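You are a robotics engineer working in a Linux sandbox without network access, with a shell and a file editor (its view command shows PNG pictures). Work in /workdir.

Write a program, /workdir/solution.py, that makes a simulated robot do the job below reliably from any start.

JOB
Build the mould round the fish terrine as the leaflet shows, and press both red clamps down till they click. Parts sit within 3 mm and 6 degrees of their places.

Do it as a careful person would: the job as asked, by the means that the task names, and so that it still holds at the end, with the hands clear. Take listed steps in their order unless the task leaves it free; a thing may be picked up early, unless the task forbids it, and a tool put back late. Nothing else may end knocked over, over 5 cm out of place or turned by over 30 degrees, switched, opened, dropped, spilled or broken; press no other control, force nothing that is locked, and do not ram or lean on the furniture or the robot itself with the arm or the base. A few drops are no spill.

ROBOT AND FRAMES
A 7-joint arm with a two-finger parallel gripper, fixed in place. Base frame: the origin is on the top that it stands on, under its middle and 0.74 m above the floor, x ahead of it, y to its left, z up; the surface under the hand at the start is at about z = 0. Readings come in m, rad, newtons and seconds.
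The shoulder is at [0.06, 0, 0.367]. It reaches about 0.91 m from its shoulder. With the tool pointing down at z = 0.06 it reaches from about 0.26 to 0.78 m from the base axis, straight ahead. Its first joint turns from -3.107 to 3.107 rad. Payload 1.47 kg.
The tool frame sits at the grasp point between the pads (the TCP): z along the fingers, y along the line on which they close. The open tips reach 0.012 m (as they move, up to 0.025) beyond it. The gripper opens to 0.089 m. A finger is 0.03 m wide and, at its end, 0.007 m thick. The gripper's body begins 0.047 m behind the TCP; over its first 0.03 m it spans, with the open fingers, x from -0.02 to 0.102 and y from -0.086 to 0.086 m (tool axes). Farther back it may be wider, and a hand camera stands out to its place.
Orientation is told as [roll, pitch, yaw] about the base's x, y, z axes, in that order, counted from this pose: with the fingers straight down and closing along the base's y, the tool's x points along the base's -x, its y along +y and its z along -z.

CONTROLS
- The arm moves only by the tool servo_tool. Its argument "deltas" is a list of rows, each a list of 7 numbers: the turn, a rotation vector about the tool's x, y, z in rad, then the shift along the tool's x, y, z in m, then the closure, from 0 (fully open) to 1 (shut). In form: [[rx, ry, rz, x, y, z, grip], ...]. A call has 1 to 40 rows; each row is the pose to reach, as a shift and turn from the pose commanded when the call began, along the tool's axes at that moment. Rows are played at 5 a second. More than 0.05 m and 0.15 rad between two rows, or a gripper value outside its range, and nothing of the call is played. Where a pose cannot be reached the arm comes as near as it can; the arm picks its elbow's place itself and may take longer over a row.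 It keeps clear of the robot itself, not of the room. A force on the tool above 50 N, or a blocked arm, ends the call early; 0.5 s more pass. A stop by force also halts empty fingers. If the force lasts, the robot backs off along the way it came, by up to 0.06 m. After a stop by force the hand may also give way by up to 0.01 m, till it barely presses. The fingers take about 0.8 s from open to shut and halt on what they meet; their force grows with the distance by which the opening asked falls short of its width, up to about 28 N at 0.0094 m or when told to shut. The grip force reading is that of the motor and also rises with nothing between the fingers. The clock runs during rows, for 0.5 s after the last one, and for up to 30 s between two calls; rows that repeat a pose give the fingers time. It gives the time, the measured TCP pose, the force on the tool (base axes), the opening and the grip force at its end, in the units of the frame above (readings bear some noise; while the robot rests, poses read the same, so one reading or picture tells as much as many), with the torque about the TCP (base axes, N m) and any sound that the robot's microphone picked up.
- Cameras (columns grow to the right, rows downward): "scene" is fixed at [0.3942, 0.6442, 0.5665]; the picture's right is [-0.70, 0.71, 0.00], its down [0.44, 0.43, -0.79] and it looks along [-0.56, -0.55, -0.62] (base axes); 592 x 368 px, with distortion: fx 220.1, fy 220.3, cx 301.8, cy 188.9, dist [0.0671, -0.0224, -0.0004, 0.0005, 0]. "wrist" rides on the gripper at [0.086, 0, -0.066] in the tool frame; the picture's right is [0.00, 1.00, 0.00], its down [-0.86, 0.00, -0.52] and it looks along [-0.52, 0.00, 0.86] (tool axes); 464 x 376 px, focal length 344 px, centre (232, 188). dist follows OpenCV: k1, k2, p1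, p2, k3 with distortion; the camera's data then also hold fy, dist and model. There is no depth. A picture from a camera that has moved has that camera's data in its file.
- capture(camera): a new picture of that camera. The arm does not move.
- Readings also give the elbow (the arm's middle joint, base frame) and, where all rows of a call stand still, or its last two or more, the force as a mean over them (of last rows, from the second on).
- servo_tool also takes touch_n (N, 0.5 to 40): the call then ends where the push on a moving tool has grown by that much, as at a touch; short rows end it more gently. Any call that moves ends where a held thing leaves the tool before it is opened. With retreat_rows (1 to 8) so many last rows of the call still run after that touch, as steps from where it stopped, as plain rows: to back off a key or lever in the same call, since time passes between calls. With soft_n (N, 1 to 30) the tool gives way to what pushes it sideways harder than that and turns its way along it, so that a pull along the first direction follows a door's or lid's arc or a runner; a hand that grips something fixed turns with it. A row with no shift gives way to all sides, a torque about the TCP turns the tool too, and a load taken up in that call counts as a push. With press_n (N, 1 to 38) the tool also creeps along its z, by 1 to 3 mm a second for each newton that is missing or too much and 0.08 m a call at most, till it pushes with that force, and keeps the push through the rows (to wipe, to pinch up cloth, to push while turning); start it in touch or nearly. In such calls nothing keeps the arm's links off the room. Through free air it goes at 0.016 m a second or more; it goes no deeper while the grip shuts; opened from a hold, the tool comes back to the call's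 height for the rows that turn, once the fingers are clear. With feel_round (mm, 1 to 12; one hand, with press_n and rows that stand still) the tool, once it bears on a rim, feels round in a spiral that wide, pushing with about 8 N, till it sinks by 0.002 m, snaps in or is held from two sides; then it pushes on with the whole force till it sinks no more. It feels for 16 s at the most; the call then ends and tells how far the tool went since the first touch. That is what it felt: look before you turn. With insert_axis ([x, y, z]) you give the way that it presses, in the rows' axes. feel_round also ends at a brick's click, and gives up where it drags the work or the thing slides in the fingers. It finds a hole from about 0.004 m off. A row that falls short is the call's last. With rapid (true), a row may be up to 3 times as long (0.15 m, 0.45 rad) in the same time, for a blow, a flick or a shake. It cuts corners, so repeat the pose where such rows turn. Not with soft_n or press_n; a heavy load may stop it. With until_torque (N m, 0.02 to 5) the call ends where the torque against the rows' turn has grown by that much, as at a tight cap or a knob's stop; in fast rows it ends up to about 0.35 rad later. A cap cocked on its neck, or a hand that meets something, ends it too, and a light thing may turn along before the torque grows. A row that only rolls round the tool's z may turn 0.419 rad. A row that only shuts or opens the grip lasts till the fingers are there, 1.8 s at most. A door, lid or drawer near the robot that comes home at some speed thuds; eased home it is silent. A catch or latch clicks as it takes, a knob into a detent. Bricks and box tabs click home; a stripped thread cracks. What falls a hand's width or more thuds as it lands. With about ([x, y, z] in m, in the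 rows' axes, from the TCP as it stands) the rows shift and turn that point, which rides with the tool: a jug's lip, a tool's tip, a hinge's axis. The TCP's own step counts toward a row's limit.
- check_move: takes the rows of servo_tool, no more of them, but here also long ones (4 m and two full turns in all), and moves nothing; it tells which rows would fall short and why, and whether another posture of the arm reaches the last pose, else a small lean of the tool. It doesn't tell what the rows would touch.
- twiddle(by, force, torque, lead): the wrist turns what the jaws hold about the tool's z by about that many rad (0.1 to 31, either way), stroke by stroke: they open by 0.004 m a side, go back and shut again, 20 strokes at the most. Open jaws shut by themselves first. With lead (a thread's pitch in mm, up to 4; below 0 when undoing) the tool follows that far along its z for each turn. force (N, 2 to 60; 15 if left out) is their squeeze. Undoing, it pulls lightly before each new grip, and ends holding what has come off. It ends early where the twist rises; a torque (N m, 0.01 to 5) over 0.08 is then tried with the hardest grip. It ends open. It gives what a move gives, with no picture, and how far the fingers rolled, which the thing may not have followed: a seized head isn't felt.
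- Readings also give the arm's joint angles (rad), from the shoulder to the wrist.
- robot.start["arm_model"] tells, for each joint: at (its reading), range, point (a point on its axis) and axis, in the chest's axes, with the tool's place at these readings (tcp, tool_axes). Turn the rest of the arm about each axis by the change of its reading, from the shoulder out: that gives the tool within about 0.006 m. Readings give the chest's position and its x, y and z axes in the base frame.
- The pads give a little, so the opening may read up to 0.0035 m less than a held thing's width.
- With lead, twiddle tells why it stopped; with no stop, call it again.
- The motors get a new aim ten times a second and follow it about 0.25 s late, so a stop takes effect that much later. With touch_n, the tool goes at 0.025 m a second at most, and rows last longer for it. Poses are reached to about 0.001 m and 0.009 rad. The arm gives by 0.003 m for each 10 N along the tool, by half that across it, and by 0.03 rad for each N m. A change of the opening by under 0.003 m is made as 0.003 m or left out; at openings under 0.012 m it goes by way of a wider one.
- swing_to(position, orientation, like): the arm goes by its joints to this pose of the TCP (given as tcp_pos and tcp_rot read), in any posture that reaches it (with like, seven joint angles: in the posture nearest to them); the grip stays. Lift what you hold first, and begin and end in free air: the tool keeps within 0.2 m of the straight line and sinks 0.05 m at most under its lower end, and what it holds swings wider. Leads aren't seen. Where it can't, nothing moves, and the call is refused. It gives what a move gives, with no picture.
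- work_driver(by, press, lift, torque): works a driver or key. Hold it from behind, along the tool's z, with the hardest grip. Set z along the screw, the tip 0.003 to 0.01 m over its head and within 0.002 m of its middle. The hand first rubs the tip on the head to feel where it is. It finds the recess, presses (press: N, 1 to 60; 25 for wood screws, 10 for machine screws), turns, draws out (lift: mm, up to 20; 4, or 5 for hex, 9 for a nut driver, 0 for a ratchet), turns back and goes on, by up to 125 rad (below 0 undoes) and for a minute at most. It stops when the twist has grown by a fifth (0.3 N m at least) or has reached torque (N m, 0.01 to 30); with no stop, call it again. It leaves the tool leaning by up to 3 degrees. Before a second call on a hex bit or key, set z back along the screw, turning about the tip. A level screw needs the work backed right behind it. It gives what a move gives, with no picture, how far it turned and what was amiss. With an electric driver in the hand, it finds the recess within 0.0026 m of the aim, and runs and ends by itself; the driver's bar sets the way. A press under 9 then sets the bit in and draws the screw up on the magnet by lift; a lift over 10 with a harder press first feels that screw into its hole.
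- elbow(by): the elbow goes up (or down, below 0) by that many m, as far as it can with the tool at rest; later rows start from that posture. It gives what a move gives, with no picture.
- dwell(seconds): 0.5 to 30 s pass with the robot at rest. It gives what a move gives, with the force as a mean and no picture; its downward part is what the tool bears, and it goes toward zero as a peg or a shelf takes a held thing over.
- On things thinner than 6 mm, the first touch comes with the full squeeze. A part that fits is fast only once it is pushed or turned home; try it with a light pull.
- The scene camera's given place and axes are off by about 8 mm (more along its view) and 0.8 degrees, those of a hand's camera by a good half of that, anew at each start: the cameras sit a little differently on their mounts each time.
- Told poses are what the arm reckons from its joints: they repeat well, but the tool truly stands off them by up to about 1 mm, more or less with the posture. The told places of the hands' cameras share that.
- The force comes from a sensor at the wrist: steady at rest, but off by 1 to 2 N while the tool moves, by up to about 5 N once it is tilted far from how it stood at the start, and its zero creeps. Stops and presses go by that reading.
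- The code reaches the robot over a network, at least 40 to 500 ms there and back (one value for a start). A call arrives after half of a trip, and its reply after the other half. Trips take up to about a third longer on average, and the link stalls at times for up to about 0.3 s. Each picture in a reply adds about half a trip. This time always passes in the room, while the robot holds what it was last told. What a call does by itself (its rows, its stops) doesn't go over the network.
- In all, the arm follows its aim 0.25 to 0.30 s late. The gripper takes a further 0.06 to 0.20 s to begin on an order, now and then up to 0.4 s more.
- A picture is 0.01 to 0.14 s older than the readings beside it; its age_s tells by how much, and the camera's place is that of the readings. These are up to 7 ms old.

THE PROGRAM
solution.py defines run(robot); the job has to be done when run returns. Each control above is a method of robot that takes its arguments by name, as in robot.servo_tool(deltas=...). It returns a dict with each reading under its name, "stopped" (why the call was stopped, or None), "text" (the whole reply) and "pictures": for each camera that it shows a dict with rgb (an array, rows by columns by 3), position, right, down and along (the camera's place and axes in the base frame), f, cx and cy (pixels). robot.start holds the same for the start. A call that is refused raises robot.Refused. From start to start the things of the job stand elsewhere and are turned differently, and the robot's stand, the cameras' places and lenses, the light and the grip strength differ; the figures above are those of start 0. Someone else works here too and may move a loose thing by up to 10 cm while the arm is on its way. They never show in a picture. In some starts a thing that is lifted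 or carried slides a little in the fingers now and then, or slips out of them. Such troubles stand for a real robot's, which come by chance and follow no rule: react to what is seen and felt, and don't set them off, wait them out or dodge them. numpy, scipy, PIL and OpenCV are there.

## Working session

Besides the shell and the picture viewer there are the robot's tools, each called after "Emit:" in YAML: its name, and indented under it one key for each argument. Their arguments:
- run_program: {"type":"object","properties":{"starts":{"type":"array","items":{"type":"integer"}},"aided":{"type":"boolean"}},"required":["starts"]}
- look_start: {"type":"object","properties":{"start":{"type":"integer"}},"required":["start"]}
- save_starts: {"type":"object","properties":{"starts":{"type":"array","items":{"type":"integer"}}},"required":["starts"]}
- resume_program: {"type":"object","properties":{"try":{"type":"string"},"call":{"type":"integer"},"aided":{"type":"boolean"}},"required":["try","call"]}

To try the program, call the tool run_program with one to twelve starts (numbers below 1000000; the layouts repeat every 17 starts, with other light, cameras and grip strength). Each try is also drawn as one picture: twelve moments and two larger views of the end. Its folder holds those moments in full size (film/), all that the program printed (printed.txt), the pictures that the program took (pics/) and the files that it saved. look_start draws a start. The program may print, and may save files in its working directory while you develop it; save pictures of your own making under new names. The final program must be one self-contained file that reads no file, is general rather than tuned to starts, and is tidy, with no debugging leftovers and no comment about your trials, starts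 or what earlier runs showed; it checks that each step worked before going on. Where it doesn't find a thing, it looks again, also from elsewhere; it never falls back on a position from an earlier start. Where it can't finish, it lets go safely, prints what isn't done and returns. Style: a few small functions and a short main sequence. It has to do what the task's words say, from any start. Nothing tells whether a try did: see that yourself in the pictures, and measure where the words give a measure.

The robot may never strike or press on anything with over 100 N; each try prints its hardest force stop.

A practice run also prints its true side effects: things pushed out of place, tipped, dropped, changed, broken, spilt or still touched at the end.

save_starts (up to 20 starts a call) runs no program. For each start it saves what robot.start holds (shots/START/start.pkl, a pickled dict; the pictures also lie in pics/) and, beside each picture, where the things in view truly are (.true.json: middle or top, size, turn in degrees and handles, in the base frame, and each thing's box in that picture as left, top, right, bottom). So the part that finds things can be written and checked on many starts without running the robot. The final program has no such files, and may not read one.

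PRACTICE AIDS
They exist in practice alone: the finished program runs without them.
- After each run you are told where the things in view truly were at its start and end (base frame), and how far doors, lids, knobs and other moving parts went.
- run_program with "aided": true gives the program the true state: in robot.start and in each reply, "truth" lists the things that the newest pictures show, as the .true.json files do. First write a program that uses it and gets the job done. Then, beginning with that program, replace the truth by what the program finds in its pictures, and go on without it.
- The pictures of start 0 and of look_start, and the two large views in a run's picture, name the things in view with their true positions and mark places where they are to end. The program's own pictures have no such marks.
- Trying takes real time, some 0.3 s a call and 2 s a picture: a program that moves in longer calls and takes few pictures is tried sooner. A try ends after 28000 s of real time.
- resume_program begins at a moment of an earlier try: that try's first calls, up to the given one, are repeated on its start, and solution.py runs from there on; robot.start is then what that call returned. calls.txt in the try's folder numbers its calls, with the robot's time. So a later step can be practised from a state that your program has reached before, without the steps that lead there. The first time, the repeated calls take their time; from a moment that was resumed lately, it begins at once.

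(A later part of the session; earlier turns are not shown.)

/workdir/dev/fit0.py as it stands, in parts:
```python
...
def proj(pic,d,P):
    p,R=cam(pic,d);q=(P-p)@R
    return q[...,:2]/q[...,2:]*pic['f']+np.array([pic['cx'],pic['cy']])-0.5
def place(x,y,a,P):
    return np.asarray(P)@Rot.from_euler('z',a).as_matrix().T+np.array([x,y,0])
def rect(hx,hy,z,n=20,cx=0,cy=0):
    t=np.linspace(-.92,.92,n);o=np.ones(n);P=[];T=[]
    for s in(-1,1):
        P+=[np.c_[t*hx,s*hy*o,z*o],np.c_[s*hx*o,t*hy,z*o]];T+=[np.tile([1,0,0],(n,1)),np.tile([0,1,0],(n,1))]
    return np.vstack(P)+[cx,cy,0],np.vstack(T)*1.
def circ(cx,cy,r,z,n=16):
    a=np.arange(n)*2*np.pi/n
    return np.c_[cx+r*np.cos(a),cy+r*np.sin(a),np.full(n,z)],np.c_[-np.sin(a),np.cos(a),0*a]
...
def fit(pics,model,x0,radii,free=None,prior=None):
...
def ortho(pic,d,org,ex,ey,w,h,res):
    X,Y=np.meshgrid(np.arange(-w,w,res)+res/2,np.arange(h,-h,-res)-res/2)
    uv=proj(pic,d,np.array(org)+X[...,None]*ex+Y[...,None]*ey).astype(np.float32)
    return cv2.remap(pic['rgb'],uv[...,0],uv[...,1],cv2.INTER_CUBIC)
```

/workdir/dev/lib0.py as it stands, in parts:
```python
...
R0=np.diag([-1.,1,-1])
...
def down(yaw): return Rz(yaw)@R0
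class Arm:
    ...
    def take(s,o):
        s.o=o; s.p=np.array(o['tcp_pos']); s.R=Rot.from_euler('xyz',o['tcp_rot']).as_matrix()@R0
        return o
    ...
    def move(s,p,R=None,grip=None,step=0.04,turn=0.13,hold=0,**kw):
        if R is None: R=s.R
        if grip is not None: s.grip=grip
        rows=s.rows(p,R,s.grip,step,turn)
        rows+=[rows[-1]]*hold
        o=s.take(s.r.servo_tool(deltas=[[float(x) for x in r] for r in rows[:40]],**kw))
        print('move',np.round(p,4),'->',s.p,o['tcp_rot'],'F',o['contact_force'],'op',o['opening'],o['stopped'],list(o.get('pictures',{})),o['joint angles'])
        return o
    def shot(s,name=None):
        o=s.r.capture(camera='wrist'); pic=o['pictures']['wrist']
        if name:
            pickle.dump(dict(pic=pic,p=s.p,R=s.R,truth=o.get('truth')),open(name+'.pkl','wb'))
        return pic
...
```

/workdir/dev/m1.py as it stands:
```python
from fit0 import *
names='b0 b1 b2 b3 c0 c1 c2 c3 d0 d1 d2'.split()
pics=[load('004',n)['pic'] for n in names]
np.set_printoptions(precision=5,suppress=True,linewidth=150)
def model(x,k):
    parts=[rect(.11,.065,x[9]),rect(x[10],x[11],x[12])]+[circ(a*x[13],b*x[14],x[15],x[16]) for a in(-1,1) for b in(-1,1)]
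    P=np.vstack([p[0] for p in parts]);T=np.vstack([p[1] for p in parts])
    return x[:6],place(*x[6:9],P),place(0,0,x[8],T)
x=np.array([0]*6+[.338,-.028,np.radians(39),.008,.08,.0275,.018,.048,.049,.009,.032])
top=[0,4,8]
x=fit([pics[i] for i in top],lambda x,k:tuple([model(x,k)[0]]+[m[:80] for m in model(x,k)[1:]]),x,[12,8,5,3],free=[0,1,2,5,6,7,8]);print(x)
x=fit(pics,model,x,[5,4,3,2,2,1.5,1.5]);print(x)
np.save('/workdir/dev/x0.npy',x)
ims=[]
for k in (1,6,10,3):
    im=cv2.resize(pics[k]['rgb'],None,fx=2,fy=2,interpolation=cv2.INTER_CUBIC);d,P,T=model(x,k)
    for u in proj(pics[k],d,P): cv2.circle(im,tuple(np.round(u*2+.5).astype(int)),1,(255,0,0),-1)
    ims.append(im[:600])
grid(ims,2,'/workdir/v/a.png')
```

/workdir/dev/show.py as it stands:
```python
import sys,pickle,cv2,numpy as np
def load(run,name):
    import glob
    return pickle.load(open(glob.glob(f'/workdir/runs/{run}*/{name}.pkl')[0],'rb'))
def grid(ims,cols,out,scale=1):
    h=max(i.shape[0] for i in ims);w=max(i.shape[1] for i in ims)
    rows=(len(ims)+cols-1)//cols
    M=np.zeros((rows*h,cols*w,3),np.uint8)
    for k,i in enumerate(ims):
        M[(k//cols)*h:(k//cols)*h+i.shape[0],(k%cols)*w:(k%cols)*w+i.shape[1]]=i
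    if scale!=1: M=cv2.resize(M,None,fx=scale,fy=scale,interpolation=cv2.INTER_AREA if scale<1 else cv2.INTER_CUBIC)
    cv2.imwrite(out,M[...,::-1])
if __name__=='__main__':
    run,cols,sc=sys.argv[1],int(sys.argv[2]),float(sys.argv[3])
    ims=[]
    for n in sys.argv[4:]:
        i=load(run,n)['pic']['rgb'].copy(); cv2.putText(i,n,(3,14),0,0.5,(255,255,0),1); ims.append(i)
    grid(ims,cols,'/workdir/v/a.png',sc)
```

View /workdir/v/a.png

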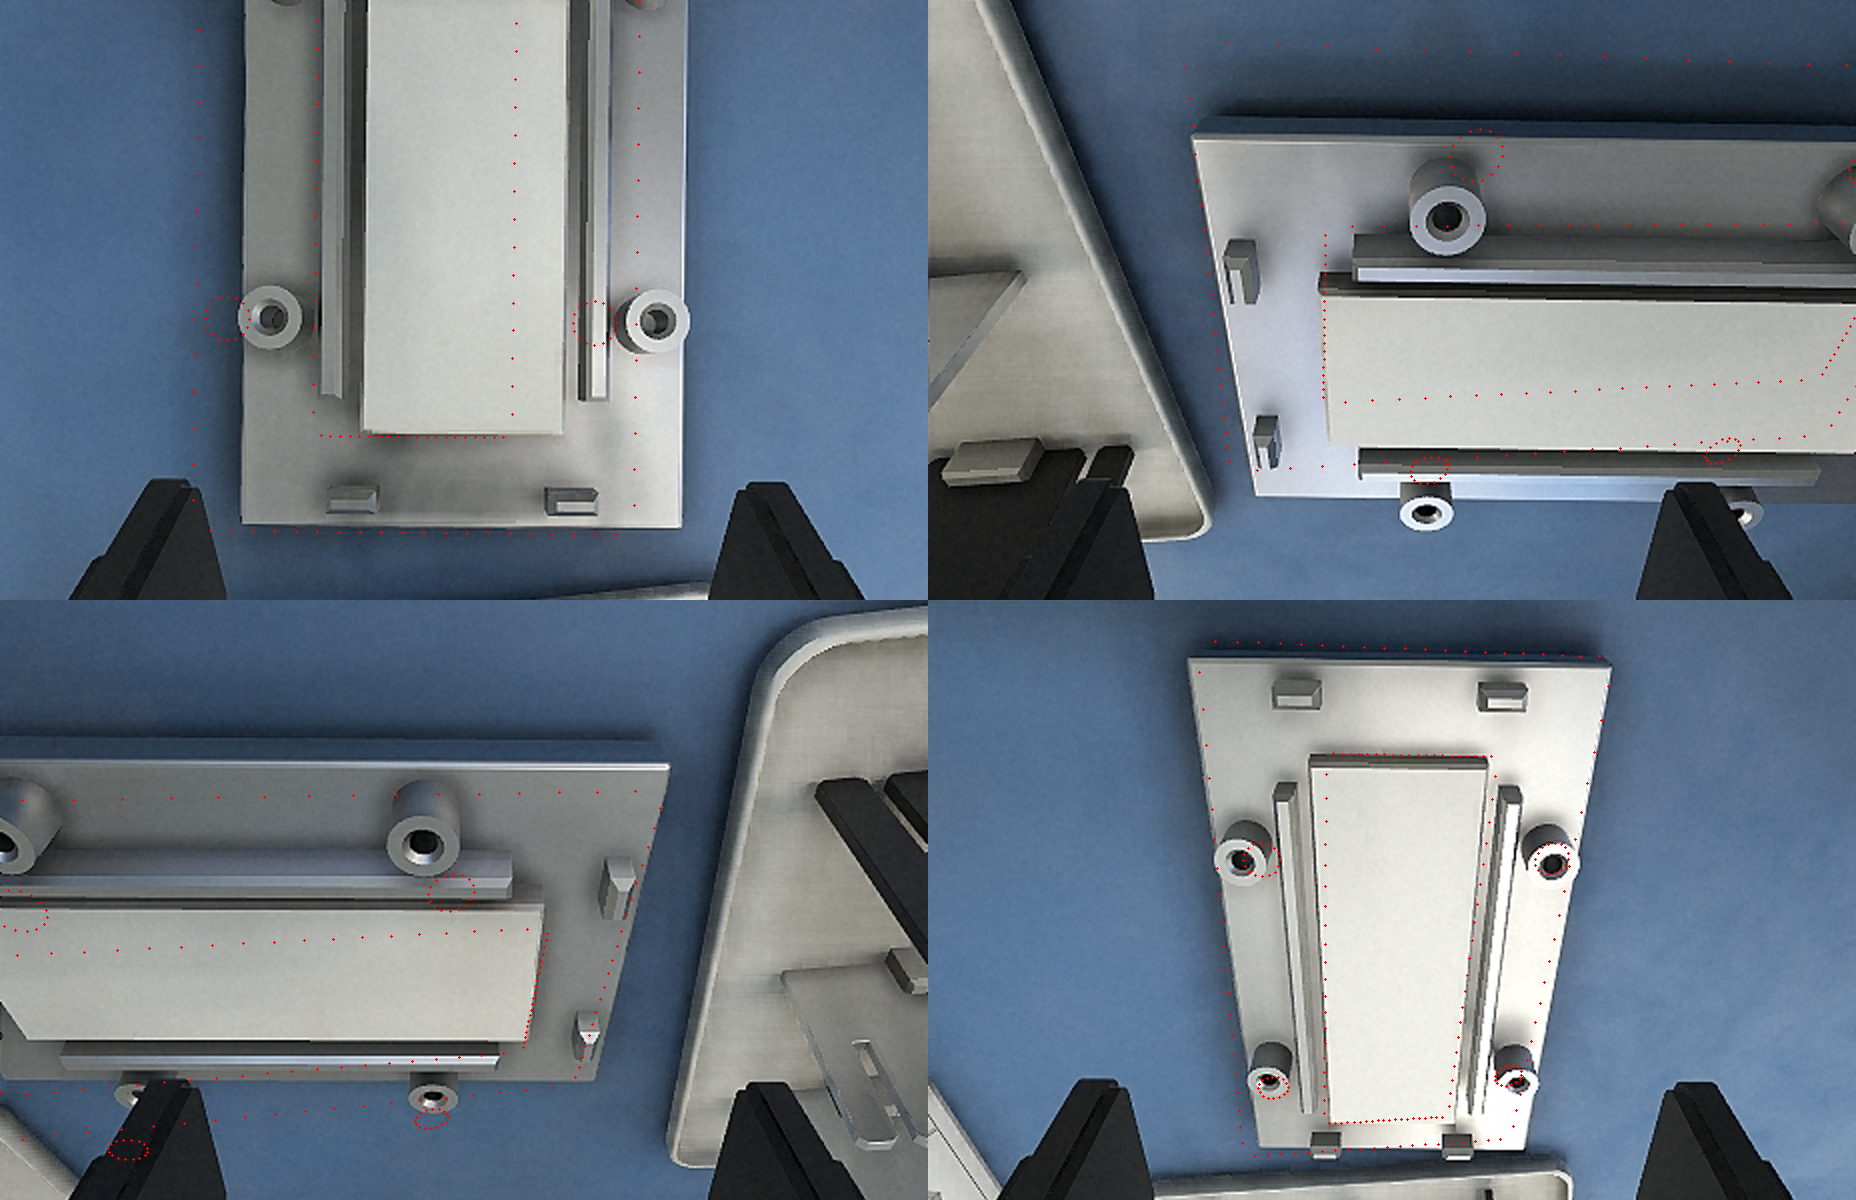

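```bash
cd /workdir/dev && sed -i 's/free=\[0,1,2,5,6,7,8\]/free=[0,1,2,6,7,8]/' m1.py && python3 m1.py && cat > m2.py <<'E'
from fit0 import *
x=np.load('x0.npy')
R=Rot.from_euler('z',x[8]).as_matrix();o=np.array([x[6],x[7],0])
def g(im,w,h,res,step=.01):
    im=im.copy()
    for v in np.arange(-w,w+1e-6,step):
        cv2.line(im,(int(round((v+w)/res-.5)),0),(int(round((v+w)/res-.5)),8),(255,0,0),1)
    for v in np.arange(-h,h+1e-6,step):
        cv2.line(im,(0,int(round((v+h)/res-.5))),(8,int(round((v+h)/res-.5))),(255,0,0),1)
    return im
ims=[]
for n,z in(('b1',.02),('d2',.02)):
    ims.append(g(ortho(load('004',n)['pic'],x,o+R@[.07,0,z],R[:,0],R[:,1],.05,.07,.0002),.05,.07,.0002))
grid(ims,2,'/workdir/v/b.png')
E
python3 m2.py
```

```text
med 0.2839983874583642 220
[-0.00143  0.0051  -0.00548  0.       0.       0.       0.33708 -0.02864  0.66873  0.008    0.08     0.0275   0.018    0.048    0.049    0.009
  0.032  ]
med 0.3062760811218635 1989
[-0.00087  0.00247 -0.01038 -0.00877 -0.00141 -0.00192  0.33728 -0.02845  0.67142  0.01326  0.08073  0.02761  0.02469  0.05016  0.05231  0.00855
  0.03074]
```

View /workdir/v/b.png

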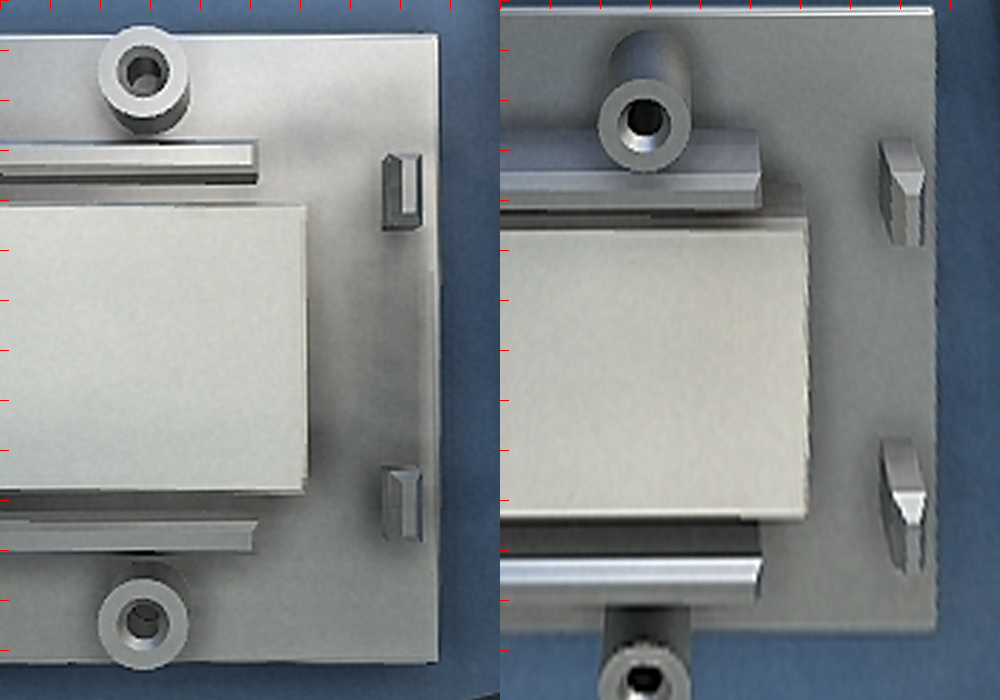

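```bash
cd /workdir/dev && cat > m1.py <<'E'
from fit0 import *
names='b0 b1 b2 b3 c0 c1 c2 c3 d0 d1 d2'.split()
pics=[load('004',n)['pic'] for n in names]
np.set_printoptions(precision=5,suppress=True,linewidth=150)
def model(x,k):
    parts=[rect(x[17],x[18],x[9]),rect(x[10],x[11],x[12])]+[circ(a*x[13],b*x[14],x[15],x[16]) for a in(-1,1) for b in(-1,1)]
    P=np.vstack([p[0] for p in parts]);T=np.vstack([p[1] for p in parts])
    return x[:6],place(*x[6:9],P),place(0,0,x[8],T)
x=np.r_[np.load('x0.npy')[:17],.11,.065]
x[13:17]=.05,.052,.0085,.037
x=fit(pics,model,x,[3,2,2,1.5,1.5],free=range(17));print(x)
x=fit(pics,model,x,[2,1.5,1.5,1.5,1.2,1.2]);print(x)
np.save('/workdir/dev/x1.npy',x)
ims=[]
for k in (1,6,10,3):
    im=cv2.resize(pics[k]['rgb'],None,fx=2,fy=2,interpolation=cv2.INTER_CUBIC);d,P,T=model(x,k)
    for u in proj(pics[k],d,P): cv2.circle(im,tuple(np.round(u*2+.5).astype(int)),1,(255,0,0),-1)
    ims.append(im[:560,160:760])
grid(ims,2,'/workdir/v/a.png')
E
python3 m1.py
```

```text
med 0.3295737593176664 1955
[-0.00132  0.00275 -0.01091 -0.00781  0.00017 -0.00277  0.33725 -0.02848  0.6726   0.01359  0.08085  0.02765  0.02483  0.04977  0.05147  0.00836
  0.03452  0.11     0.065  ]
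med 0.2760078342072274 1979
[-0.00064  0.00287 -0.00869 -0.00748 -0.00213 -0.00193  0.33726 -0.02843  0.67133  0.01371  0.08021  0.02737  0.02483  0.04987  0.05189  0.0085
  0.03075  0.10912  0.06434]
```

View /workdir/v/a.png

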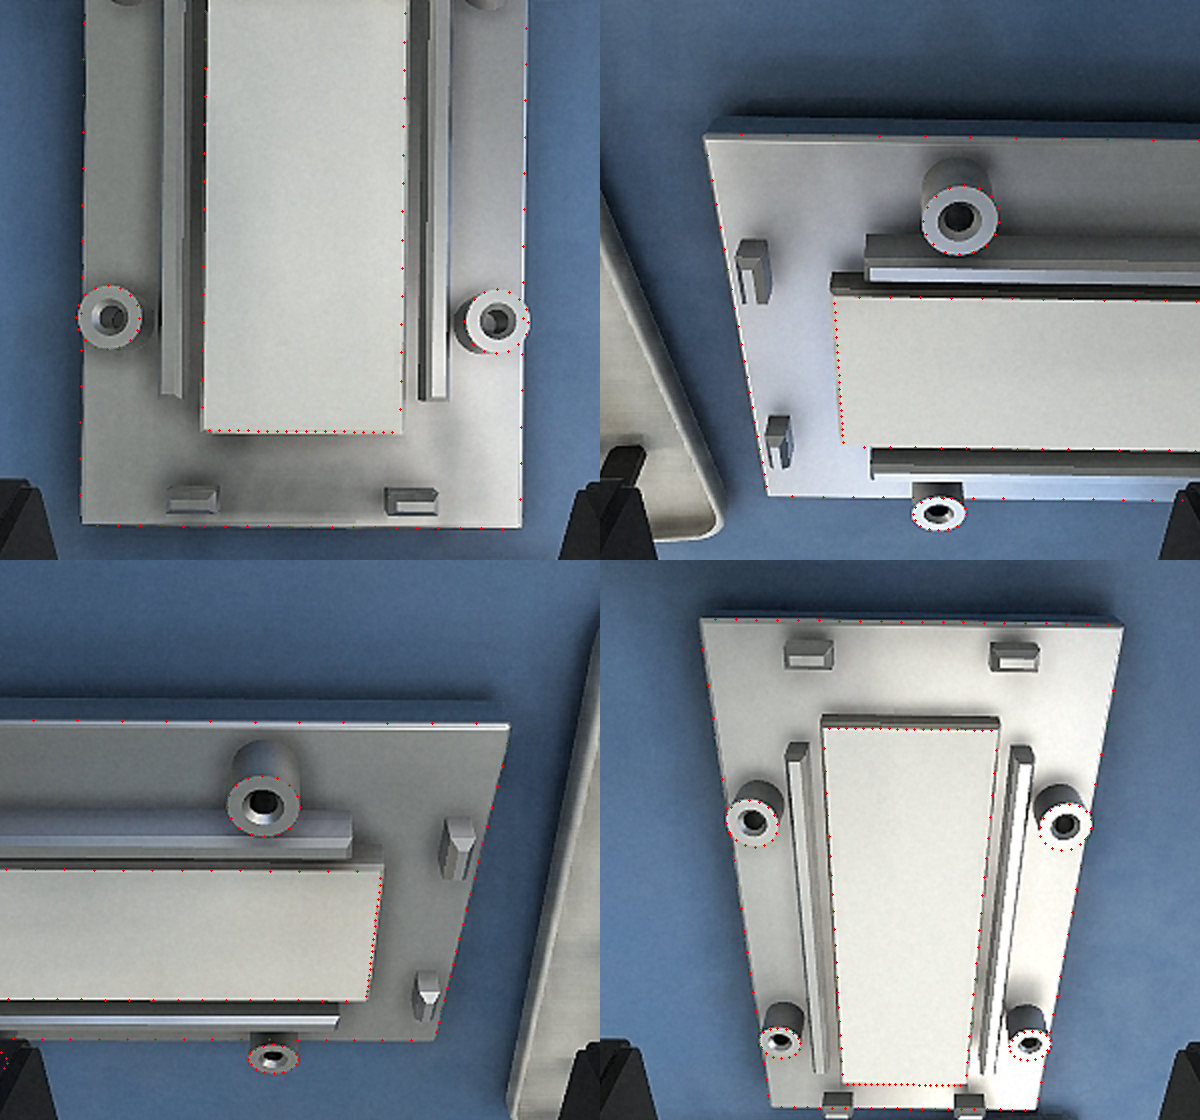

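```bash
cd /workdir/dev && cat > m2.py <<'E'
from fit0 import *
x=np.load('x1.npy')
def g(im,w,h,res,step=.01):
    im=im.copy()
    for v in np.arange(-w,w+1e-6,step):
        c=int(round((v+w)/res-.5));im[::6,max(0,min(c,im.shape[1]-1))]=(255,255,0)
    for v in np.arange(-h,h+1e-6,step):
        c=int(round((v+h)/res-.5));im[max(0,min(c,im.shape[0]-1)),::6]=(255,255,0)
    return im
ex=np.array([1,1,0])/2**.5;ez=np.array([0,0,1.]);n=np.array([-1,1,0])/2**.5
def O(name,c,ex,ey,w,h,res=.0002): return g(ortho(load('004',name)['pic'],x,c,ex,ey,w,h,res),w,h,res)
dz=np.array([0,0,-.001])
a=O('e4',np.array([.538,.223,.04])+n*.002+dz,ex,ez,.06,.04)
b=O('e5',np.array([.549,.131,.04])+n*.002+ex*.06+dz,ex,ez,.06,.04)
c=O('f1',np.array([.221,-.292,.05])+dz,ex,ez,.07,.06,.00025)
R=Rot.from_euler('z',x[8]).as_matrix();o=np.array([x[6],x[7],0])
d=O('b1',o+R@[.07,0.03,.025],R[:,0],R[:,1],.04,.03,.000133)
grid([a,b,c,d],2,'/workdir/v/b.png')
E
python3 m2.py
```

```text
(no output)
```

View /workdir/v/b.png

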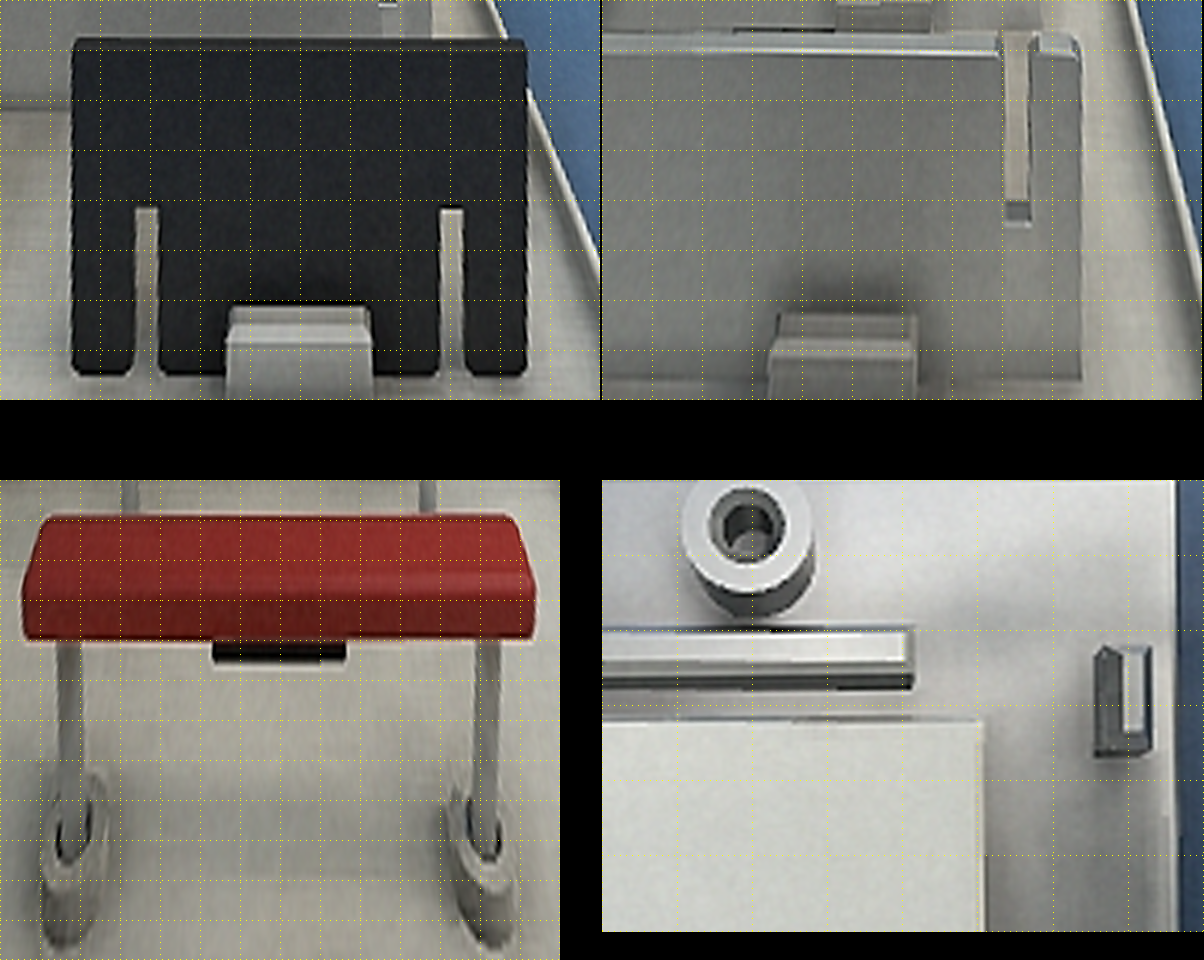

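```bash
cd /workdir && cat >> dev/lib0.py <<'E'
from scipy.optimize import least_squares
class Kin:
    def __init__(s,st):
        m=st['arm_model']; s.q0=np.array(m['at']); s.ax=np.array(m['axis']); s.ax/=np.linalg.norm(s.ax,axis=1)[:,None]
        c=np.array(st['chest position']); s.pt=np.array(m['point'])+c; s.tcp=np.array(m['tcp'])+c; s.R=np.array(m['tool_axes']).T
        s.rng=np.array(m['range'])
    def fk(s,q,full=False):
        R=np.eye(3);t=np.zeros(3);pts=[]
        for a,p,d in zip(s.ax,s.pt,np.array(q)-s.q0):
            pts.append(R@p+t)
            r=cv2.Rodrigues(a*d)[0]; t=t+R@(p-r@p); R=R@r
        return (R@s.tcp+t,R@s.R,pts) if full else (R@s.tcp+t,R@s.R)
    def ik(s,p,R,seed=None,w=0.003):
        az=np.arctan2(p[1],p[0]-.06)
        if seed is None:
            yaw=np.arctan2(R[0,1]*-1,R[1,1])
            seed=np.array([az,0.2,0,2.0,0,1.0,(np.pi+az-yaw+np.pi)%(2*np.pi)-np.pi])
        seed=np.clip(seed,s.rng[:,0]+.06,s.rng[:,1]-.06)
        def res(q):
            a,B=s.fk(q)
            return np.r_[a-p,0.3*cv2.Rodrigues(B@R.T)[0].ravel(),w*q[2],w*q[4]*.3]
        r=least_squares(res,seed,bounds=(s.rng[:,0]+.05,s.rng[:,1]-.05))
        return r.x,np.linalg.norm(r.fun[:6])
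def rpy(R): return [float(v) for v in Rot.from_matrix(R@R0.T).as_euler('xyz')]
def lean(R,a): return R@Rot.from_euler('y',a).as_matrix()
def swing(a,k,p,R,seed=None):
    q,e=k.ik(np.array(p),R,seed)
    try:
        t=a.o['t'];o=a.take(a.r.swing_to(position=[float(v) for v in p],orientation=rpy(R),like=[float(v) for v in q]))
        print('swing',np.round(p,3),'ik',np.round(q,2),round(e,4),'->',a.p,o['tcp_rot'],o['joint angles'],o['stopped'],round(o['t']-t,1))
        return True
    except a.r.Refused as ex:
        print('swing refused',np.round(p,3),np.round(q,2),round(e,4),ex); return False
E
cat dev/lib0.py > solution.py; cat >> solution.py <<'E'
def run(robot):
    a=Arm(robot);k=Kin(robot.start)
    T=[t for t in robot.start['truth'] if t['name']=='fish terrine'][0]
    c=np.array(T['centre']);y=np.radians(T['yaw'])
    B=[t for t in robot.start['truth'] if t['name']=='mould base'][0]['centre']
    for fl in (0,np.pi):
        R=down(y+fl)
        swing(a,k,[B[0],B[1],.2],R)
        for l in (0,-.3,.3):
          for g in(0.,0.25):
            rows=a.rows([c[0],c[1],.16],lean(R,l),g,10,10)+a.rows([c[0],c[1],.04],lean(R,l),g,10,10)
            o=robot.check_move(deltas=[[float(v) for v in r] for r in rows])
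            print('CHECK',fl,l,g,np.round(k.ik(np.array([c[0],c[1],.04]),lean(R,l))[0],2),o['text'], [x for x in o if x!='text'] if l==0 and g==0 else '')
E
```

```text
(no output)
```

Emit:
run_program:
  starts: [3,4]
  aided: true

```text
start 3: the program ran to its end; ended at 12 s after 14 calls; force stops 0; side effects: none; picture: runs/005_start3/film.png
truly, at the start (base frame, m): mould base middle [0.213, 0.364, 0.016], turned 157.0 degrees; long side plate middle [0.259, 0.627, 0.037], turned -101.0 degrees; end plate middle [0.199, 0.697, 0.037], turned -101.0 degrees; long side plate middle [0.33, 0.613, 0.037], turned -101.0 degrees; end plate middle [0.178, 0.583, 0.037], turned -101.0 degrees; fish terrine middle [0.172, 0.107, 0.029], turned -89.0 degrees; pressing board middle [0.248, 0.108, 0.022], turned -89.0 degrees; bridge clamp middle [0.309, 0.109, 0.051], turned 1.0 degrees; bridge clamp middle [0.361, 0.109, 0.051], turned 1.0 degrees
truly, at the end (base frame, m): mould base middle [0.213, 0.364, 0.016], turned 157.0 degrees; long side plate middle [0.259, 0.627, 0.037], turned -101.0 degrees; end plate middle [0.199, 0.697, 0.037], turned -101.0 degrees; long side plate middle [0.33, 0.613, 0.037], turned -101.0 degrees; end plate middle [0.178, 0.583, 0.037], turned -101.0 degrees; fish terrine middle [0.172, 0.107, 0.029], turned -89.0 degrees; pressing board middle [0.248, 0.108, 0.022], turned -89.0 degrees; terrine tray middle [0.26, 0.108, 0.009], turned -89.0 degrees; plate drainer middle [0.259, 0.627, 0.01], turned -101.0 degrees; terrine mould leaflet middle [0.527, 0.288, 0.133], turned -90.0 degrees
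 
CHECK 0 -0.3 0.0 [ 0.76  0.19 -0.04  3.01 -1.02  0.26  0.16] would fall short: row 2 (row 2: the arm would meet the robot's body; short by 0.08 m and 0.0 rad; no clear posture reaches the last pose from here) 
CHECK 0 -0.3 0.25 [ 0.76  0.19 -0.04  3.01 -1.02  0.26  0.16] would fall short: row 2 (row 2: the arm would meet the robot's body; short by 0.08 m and 0.0 rad; no clear posture reaches the last pose from here) 
CHECK 0 0.3 0.0 [ 1.64  0.25 -0.77  3.06  2.31  0.49 -3.  ] would fall short: row 1, 2 (row 1: joint 4 at its end (1 is at the shoulder); short by 0.077 m and 0.087 rad; no clear posture reaches the last pose from here) 
CHECK 0 0.3 0.25 [ 1.64  0.25 -0.77  3.06  2.31  0.49 -3.  ] would fall short: row 1, 2 (row 1: joint 4 at its end (1 is at the shoulder); short by 0.077 m and 0.087 rad; no clear posture reaches the last pose from here) 
swing [0.213 0.364 0.2  ] ik [ 1.17 -0.04  0.    2.49  0.    0.69  2.73] 0.0 -> [0.2131 0.3639 0.1996] [0.002, 0.0, 1.588] [1.1, -0.037, 0.073, 2.491, 0.005, 0.689, 2.723] None 6.9
CHECK 3.141592653589793 0 0.0 [ 1.37  0.51 -0.86  3.11 -0.95 -0.49  3.  ] would fall short: row 1, 2 (row 1: joint 4, 7 at its end (1 is at the shoulder); short by 0.027 m and 0.0 rad; no clear posture reaches the last pose from here) ['stopped', 'would fall short', 'truth', 'pictures']
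CHECK 3.141592653589793 0 0.25 [ 1.37  0.51 -0.86  3.11 -0.95 -0.49  3.  ] would fall short: row 1, 2 (row 1: joint 4, 7 at its end (1 is at the shoulder); short by 0.027 m and 0.0 rad; no clear posture reaches the last pose from here) 
CHECK 3.141592653589793 -0.3 0.0 [ 0.75  0.19 -0.03  3.02  2.4   0.35 -0.13] would fall short: row 1, 2 (row 1: joint 4 at its end (1 is at the shoulder); short by 0.098 m and 0.122 rad; no clear posture reaches the last pose from here) 
CHECK 3.141592653589793 -0.3 0.25 [ 0.75  0.19 -0.03  3.02  2.4   0.35 -0.13] would fall short: row 1, 2 (row 1: joint 4 at its end (1 is at the shoulder); short by 0.098 m and 0.122 rad; no clear posture reaches the last pose from here) 
CHECK 3.141592653589793 0.3 0.0 [ 1.43  0.21 -0.57  3.06 -0.59  0.15  3.  ] would fall short: row 2 (row 2: the arm would meet the robot's body; short by 0.08 m and 0.0 rad; no clear posture reaches the last pose from here) 
CHECK 3.141592653589793 0.3 0.25 [ 1.43  0.21 -0.57  3.06 -0.59  0.15  3.  ] would fall short: row 2 (row 2: the arm would meet the robot's body; short by 0.08 m and 0.0 rad; no clear posture reaches the last pose from here)

start 4: the program ran to its end; ended at 11 s after 14 calls; force stops 0; side effects: none; picture: runs/005_start4/film.png
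truly, at the start (base frame, m): mould base middle [0.41, 0.077, 0.016], turned 119.0 degrees; long side plate middle [0.619, 0.218, 0.037], turned -134.0 degrees; end plate middle [0.607, 0.31, 0.037], turned -134.0 degrees; long side plate middle [0.67, 0.168, 0.037], turned -134.0 degrees; end plate middle [0.526, 0.226, 0.037], turned -134.0 degrees; fish terrine middle [0.194, -0.053, 0.029], turned -135.0 degrees; pressing board middle [0.248, -0.107, 0.022], turned -135.0 degrees; bridge clamp middle [0.292, -0.15, 0.051], turned -45.0 degrees; bridge clamp middle [0.328, -0.187, 0.051], turned -45.0 degrees; terrine mould leaflet middle [0.658, -0.084, 0.133], turned -134.0 degrees; terrine tray middle [0.257, -0.115, 0.009], turned -135.0 degrees
truly, at the end (base frame, m): mould base middle [0.41, 0.077, 0.016], turned 119.0 degrees; long side plate middle [0.619, 0.218, 0.037], turned -134.0 degrees; end plate middle [0.607, 0.31, 0.037], turned -134.0 degrees; long side plate middle [0.67, 0.168, 0.037], turned -134.0 degrees; end plate middle [0.526, 0.226, 0.037], turned -134.0 degrees; fish terrine middle [0.194, -0.053, 0.029], turned -135.0 degrees; pressing board middle [0.248, -0.107, 0.022], turned -135.0 degrees; bridge clamp middle [0.292, -0.15, 0.051], turned -45.0 degrees; bridge clamp middle [0.328, -0.187, 0.051], turned -45.0 degrees; terrine mould leaflet middle [0.658, -0.084, 0.133], turned -134.0 degrees; terrine tray middle [0.257, -0.115, 0.009], turned -135.0 degrees; plate drainer middle [0.619, 0.218, 0.01], turned -134.0 degrees
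ould fall short: row 1, 2 (row 1: joint 2, 4 at its end (1 is at the shoulder); short by 0.073 m and 0.087 rad; no clear posture reaches the last pose from here; it does with the tool turned by [0.349, 0.349, 0.157] rad about the base axes) 
CHECK 0 0.3 0.25 [ 0.92  0.43 -1.1   3.1   2.06  0.71 -3.  ] would fall short: row 1, 2 (row 1: joint 2, 4 at its end (1 is at the shoulder); short by 0.073 m and 0.087 rad; no clear posture reaches the last pose from here; it does with the tool turned by [0.349, 0.349, 0.157] rad about the base axes) 
swing [0.41  0.077 0.2  ] ik [ 0.22 -0.15 -0.    2.62 -0.    0.68  2.57] 0.0 -> [0.41   0.0775 0.1994] [0.0, 0.0, 0.782] [0.164, -0.154, 0.056, 2.616, 0.014, 0.677, 2.567] None 5.4
CHECK 3.141592653589793 0 0.0 [ 0.22  0.29 -0.21  2.92  2.39  0.09 -0.01] would fall short: row 1, 2 (row 1: joint 2, 4 at its end (1 is at the shoulder); short by 0.026 m and 0.0 rad; no clear posture reaches the last pose from here; it does with the tool turned by [-0.192, 0.192, 0.0] rad about the base axes) ['stopped', 'would fall short', 'truth', 'pictures']
CHECK 3.141592653589793 0 0.25 [ 0.22  0.29 -0.21  2.92  2.39  0.09 -0.01] would fall short: row 1, 2 (row 1: joint 2, 4 at its end (1 is at the shoulder); short by 0.026 m and 0.0 rad; no clear posture reaches the last pose from here; it does with the tool turned by [-0.192, 0.192, 0.0] rad about the base axes) 
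CHECK 3.141592653589793 -0.3 0.0 [-0.41  0.19 -0.02  3.03  2.13  0.34 -0.21] would fall short: row 1, 2 (row 1: joint 2, 4 at its end (1 is at the shoulder); short by 0.071 m and 0.087 rad; no clear posture reaches the last pose from here; it does with the tool turned by [-0.367, 0.367, 0.0] rad about the base axes) 
CHECK 3.141592653589793 -0.3 0.25 [-0.41  0.19 -0.02  3.03  2.13  0.34 -0.21] would fall short: row 1, 2 (row 1: joint 2, 4 at its end (1 is at the shoulder); short by 0.071 m and 0.087 rad; no clear posture reaches the last pose from here; it does with the tool turned by [-0.367, 0.367, 0.0] rad about the base axes) 
CHECK 3.141592653589793 0.3 0.0 [ 0.67  0.29 -0.91  3.1  -0.88  0.04  3.  ] would fall short: row 2 (row 2: the arm would meet the robot's body; short by 0.088 m and 0.0 rad; another posture of the arm reaches the last pose) 
CHECK 3.141592653589793 0.3 0.25 [ 0.67  0.29 -0.91  3.1  -0.88  0.04  3.  ] would fall short: row 2 (row 2: the arm would meet the robot's body; short by 0.088 m and 0.0 rad; another posture of the arm reaches the last pose)
```

```bash
cd /workdir && cat runs/005_start3/printed.txt | head -3; cat runs/005_start4/printed.txt | head -4; cat > dev/m3.py <<'E'
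import pickle,numpy as np,cv2,json
from show import grid
def sproj(p,P):
    R=np.column_stack([p['right'],p['down'],p['along']]);q=(P-p['position'])@R
    x=q[...,:2]/q[...,2:];r2=(x**2).sum(-1,keepdims=True);k=p.get('dist',np.zeros(5))
    x=x*(1+k[0]*r2+k[1]*r2**2)
    return x*np.array([p['f'],p.get('fy',p['f'])])+[p['cx']-.5,p['cy']-.5]
ims=[]
for s in (0,3,4,7,1,5):
    p=pickle.load(open(f'../shots/{s}/start.pkl','rb'))['pictures']['scene']
    res=.0015;Y,X=np.meshgrid(np.arange(.3,-.3,-res),np.arange(.35,-.25,-res))
    uv=sproj(p,np.stack([X,Y,X*0+.1],-1)).astype(np.float32)
    im=cv2.remap(p['rgb'],uv[...,0],uv[...,1],cv2.INTER_CUBIC)
    for v in np.arange(-.3,.31,.1):
        im[::4,min(399,int((.3-v)/res))]=(255,255,0); im[min(399,max(0,int((.35-v)/res))),::4]=(255,255,0)
    cv2.circle(im,(200,233),3,(255,0,0),-1)
    ims.append(im)
grid(ims,3,'../v/a.png')
E
cd dev; python3 m3.py
```

```text
swing [0.213 0.364 0.2  ] ik [ 1.17 -0.04  0.    2.49  0.    0.69 -0.42] 0.0 -> [0.2134 0.3636 0.1999] [0.002, 0.0, -1.555] [1.255, -0.04, -0.082, 2.492, -0.009, 0.688, -0.407] None 2.2
CHECK 0 0 0.0 [ 0.19  0.3   0.19  2.9  -2.32  0.07  1.09] would fall short: row 1, 2 (row 1: joint 2, 4 at its end (1 is at the shoulder); short by 0.009 m and 0.0 rad; no clear posture reaches the last pose from here) ['stopped', 'would fall short', 'truth', 'pictures']
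CHECK 0 0 0.25 [ 0.19  0.3   0.19  2.9  -2.32  0.07  1.09] would fall short: row 1, 2 (row 1: joint 2, 4 at its end (1 is at the shoulder); short by 0.009 m and 0.0 rad; no clear posture reaches the last pose from here) 
swing [0.41  0.077 0.2  ] ik [ 0.22 -0.15 -0.    2.62 -0.    0.68 -0.57] 0.0 -> [0.4102 0.077  0.1998] [0.002, -0.002, -2.354] [0.178, -0.154, 0.04, 2.616, 0.007, 0.679, -0.574] None 4.4
CHECK 0 0 0.0 [ 0.4   0.29 -0.33  2.95  2.3   0.13 -3.  ] would fall short: row 1, 2 (row 1: joint 2, 4 at its end (1 is at the shoulder); short by 0.028 m and 0.0 rad; no clear posture reaches the last pose from here; it does with the tool turned by [-0.192, 0.192, 0.0] rad about the base axes) ['stopped', 'would fall short', 'truth', 'pictures']
CHECK 0 0 0.25 [ 0.4   0.29 -0.33  2.95  2.3   0.13 -3.  ] would fall short: row 1, 2 (row 1: joint 2, 4 at its end (1 is at the shoulder); short by 0.028 m and 0.0 rad; no clear posture reaches the last pose from here; it does with the tool turned by [-0.192, 0.192, 0.0] rad about the base axes) 
CHECK 0 -0.3 0.0 [-0.39  0.19 -0.02  3.02 -1.41  0.28  0.23] every row is in reach 
```

View /workdir/v/a.png

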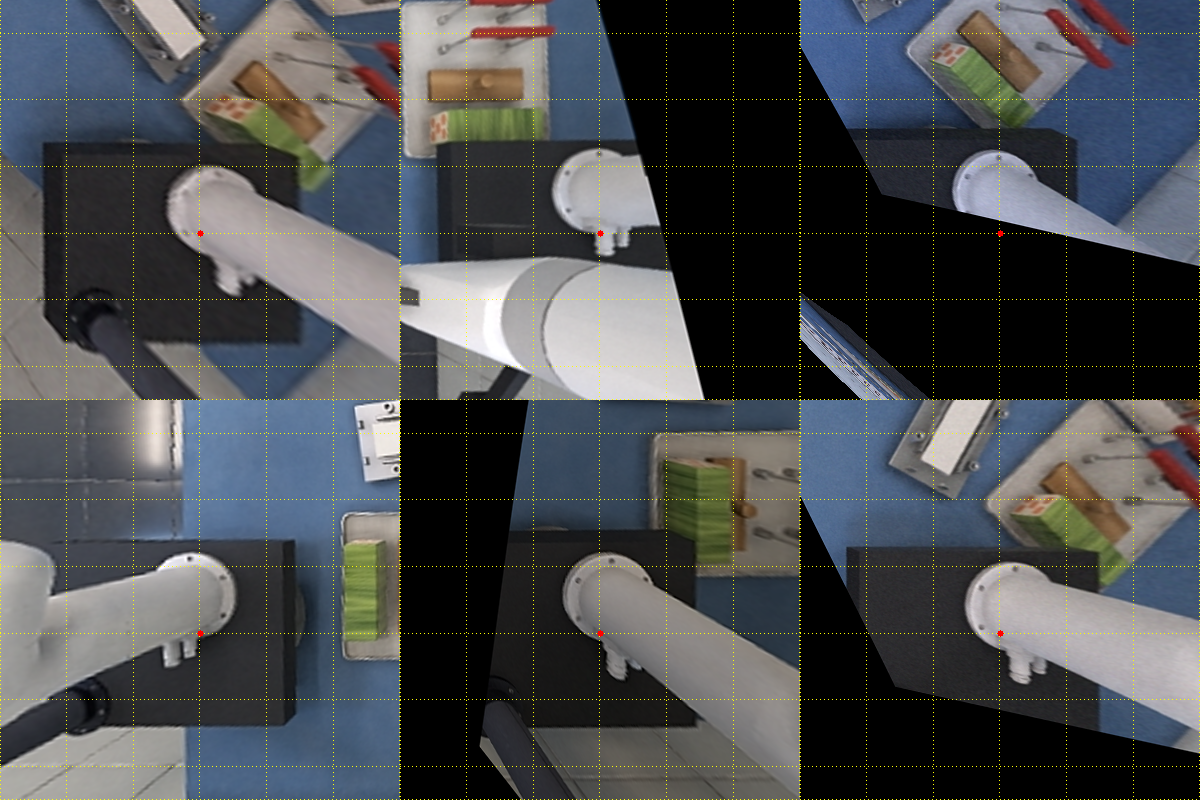

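```bash
cd /workdir && cat dev/lib0.py > solution.py; cat >> solution.py <<'E'
def run(robot):
    a=Arm(robot);k=Kin(robot.start)
    T=[t for t in robot.start['truth'] if t['name']=='fish terrine'][0]
    c=np.array(T['centre']);y=np.radians(T['yaw'])
    P=np.array([.45,0.0,.05])
    swing(a,k,P+[0,0,.1],down(0))
    for g in (0,.2,.4,.6,.8,1):
        a.move(P*[1,1,.7],down(0),grip=g,hold=4)
        a.move(P*[1,1,0],step=.003,touch_n=2)
        o=a.take(robot.dwell(seconds=.5)); print('TOUCH',g,o['tcp_pos'],o['contact_force'],o['opening'],o['gripper_force'])
    for l in (.15,.3,-.3):
        a.move(P*[1,1,.7],lean(down(0),l),grip=1,hold=4)
        a.move(P*[1,1,0],step=.003,touch_n=2)
        o=a.take(robot.dwell(seconds=.5)); print('TOUCH lean',l,o['tcp_pos'],o['contact_force'],o['opening'],o['gripper_force'])
    a.move(P+[0,0,.1],down(0),grip=.2)
    R=down(y+np.pi)
    swing(a,k,[c[0],c[1],.15],R)
    a.move([c[0],c[1],.035],R,hold=1)
    a.move([c[0],c[1],.035],R,hold=1)
    print('F0',robot.dwell(seconds=.5)['contact_force'])
    for w in (.062,.058,.0545,.051,.0475):
        o=a.move([c[0],c[1],.035],R,grip=1-w/.089,hold=3); print('GRIP',w,o['opening'],o['gripper_force'],o['text'].split('\n')[-1])
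        a.shot('g%d'%(w*1e4))
        o=a.move([c[0],c[1],.045],R,step=.003,hold=3); o=robot.capture(camera='wrist'); print('LIFT',robot.dwell(seconds=.5)['contact_force'],[t for t in o['truth'] if t['name']=='fish terrine'])
        a.move([c[0],c[1],.035],R,step=.003,hold=1)
    a.move(a.p,grip=.2,hold=3)
    a.move([c[0],c[1],.15],R); a.shot('after')
E
```

```text
(no output)
```

Emit:
run_program:
  starts: [1]
  aided: true

```text
start 1: the program ran to its end; ended at 103 s after 66 calls; force stops 0; side effects: none; picture: runs/006_start1/film.png
truly, at the start (base frame, m): mould base middle [0.396, -0.205, 0.016], turned -94.0 degrees; long side plate middle [0.654, -0.333, 0.037], turned 174.0 degrees; end plate middle [0.72, -0.268, 0.037], turned 174.0 degrees; long side plate middle [0.646, -0.404, 0.037], turned 174.0 degrees; end plate middle [0.604, -0.255, 0.037], turned 174.0 degrees; fish terrine middle [0.15, -0.225, 0.029], turned 180.0 degrees; pressing board middle [0.15, -0.301, 0.022], turned 180.0 degrees; bridge clamp middle [0.15, -0.363, 0.051], turned -90.0 degrees; bridge clamp middle [0.15, -0.415, 0.051], turned -90.0 degrees; terrine tray middle [0.15, -0.313, 0.009], turned 180.0 degrees; terrine mould leaflet middle [0.413, -0.584, 0.133], turned 179.0 degrees
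truly, at the end (base frame, m): mould base middle [0.396, -0.205, 0.016], turned -94.0 degrees; long side plate middle [0.654, -0.333, 0.037], turned 174.0 degrees; end plate middle [0.72, -0.268, 0.037], turned 174.0 degrees; long side plate middle [0.646, -0.404, 0.037], turned 174.0 degrees; end plate middle [0.604, -0.255, 0.037], turned 174.0 degrees; fish terrine middle [0.15, -0.226, 0.029], turned 180.0 degrees; pressing board middle [0.15, -0.301, 0.022], turned 180.0 degrees; bridge clamp middle [0.15, -0.362, 0.051], turned -90.0 degrees; bridge clamp middle [0.15, -0.414, 0.051], turned -90.0 degrees; terrine tray middle [0.15, -0.313, 0.009], turned 180.0 degrees; terrine mould leaflet middle [0.413, -0.584, 0.133], turned 179.0 degrees
2] op 0.0539 None [] [-1.225, 0.3, 0.016, 2.981, -0.028, -0.14, 1.958]
GRIP 0.0545 0.0539 0.0 chest axes: [[1.0, 0.0, 0.0], [0.0, 1.0, 0.0], [0.0, 0.0, 1.0]]
move [ 0.15  -0.225  0.045] -> [ 0.1502 -0.2255  0.0454] [-0.005, 0.001, 0.0] F [0.2, 0.0, 0.0] op 0.0539 None [] [-1.171, 0.234, -0.016, 2.997, -0.002, -0.093, 1.957]
LIFT [0.2, -0.1, -0.1] [{'name': 'fish terrine', 'centre': [0.15, -0.225, 0.029], 'size': [0.157, 0.053, 0.05], 'yaw': 180.0, 'tilt': 0, 'foot_top_z': [0.004, 0.054]}]
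move [ 0.15  -0.225  0.035] -> [ 0.15  -0.225  0.035] [0.005, 0.0, 0.0] F [0.2, 0.0, 0.4] op 0.0539 None [] [-1.194, 0.297, 0.0, 2.978, -0.009, -0.127, 1.957]
move [ 0.15  -0.225  0.035] -> [ 0.1503 -0.2249  0.0353] [-0.005, 0.0, 0.0] F [1.2, 0.6, 2.2] op 0.0524 None [] [-1.176, 0.297, -0.009, 2.983, -0.002, -0.143, 1.957]
GRIP 0.051 0.0524 4.1 chest axes: [[1.0, 0.0, 0.0], [0.0, 1.0, 0.0], [0.0, 0.0, 1.0]]
move [ 0.15  -0.225  0.045] -> [ 0.1496 -0.2252  0.0451] [-0.005, 0.002, 0.0] F [0.3, -0.2, -4.1] op 0.0524 None [] [-1.173, 0.236, -0.014, 2.998, 0.003, -0.094, 1.953]
LIFT [0.3, -0.2, -4.1] [{'name': 'fish terrine', 'centre': [0.149, -0.225, 0.039], 'size': [0.157, 0.053, 0.05], 'yaw': 180.0, 'tilt': 0, 'foot_top_z': [0.014, 0.064]}]
move [ 0.15  -0.225  0.035] -> [ 0.1501 -0.225   0.0354] [0.004, 0.0, 0.002] F [0.6, 0.6, -0.8] op 0.0524 None [] [-1.194, 0.293, 0.003, 2.979, -0.002, -0.129, 1.951]
move [ 0.15  -0.225  0.035] -> [ 0.1501 -0.2253  0.0354] [0.002, -0.002, 0.0] F [1.2, -0.1, 1.6] op 0.0512 None [] [-1.197, 0.295, 0.005, 2.979, -0.003, -0.131, 1.951]
GRIP 0.0475 0.0512 15.9 chest axes: [[1.0, 0.0, 0.0], [0.0, 1.0, 0.0], [0.0, 0.0, 1.0]]
move [ 0.15  -0.225  0.045] -> [ 0.1497 -0.224   0.0444] [0.004, 0.0, 0.0] F [0.1, -0.2, -4.2] op 0.0512 None [] [-1.196, 0.237, 0.005, 2.995, 0.0, -0.087, 1.95]
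LIFT [0.1, -0.1, -4.3] [{'name': 'fish terrine', 'centre': [0.149, -0.224, 0.038], 'size': [0.157, 0.053, 0.05], 'yaw': -180.0, 'tilt': 0, 'foot_top_z': [0.013, 0.063]}]
move [ 0.15  -0.225  0.035] -> [ 0.1505 -0.2255  0.0356] [-0.004, 0.0, 0.0] F [-0.1, 0.2, 2.3] op 0.0512 None [] [-1.183, 0.297, -0.002, 2.981, 0.007, -0.138, 1.95]
move [ 0.1505 -0.2255  0.0356] -> [ 0.1502 -0.2252  0.0356] [-0.004, 0.002, 0.0] F [0.2, -0.2, 0.2] op 0.0713 None [] [-1.183, 0.295, -0.003, 2.981, 0.007, -0.138, 1.948]
move [ 0.15  -0.225  0.15 ] -> [ 0.1502 -0.2252  0.1488] [-0.007, 0.0, 0.0] F [0.1, -0.1, 0.3] op 0.0713 None [] [-1.122, -0.414, -0.091, 3.044, -0.08, 0.504, 2.007]
```

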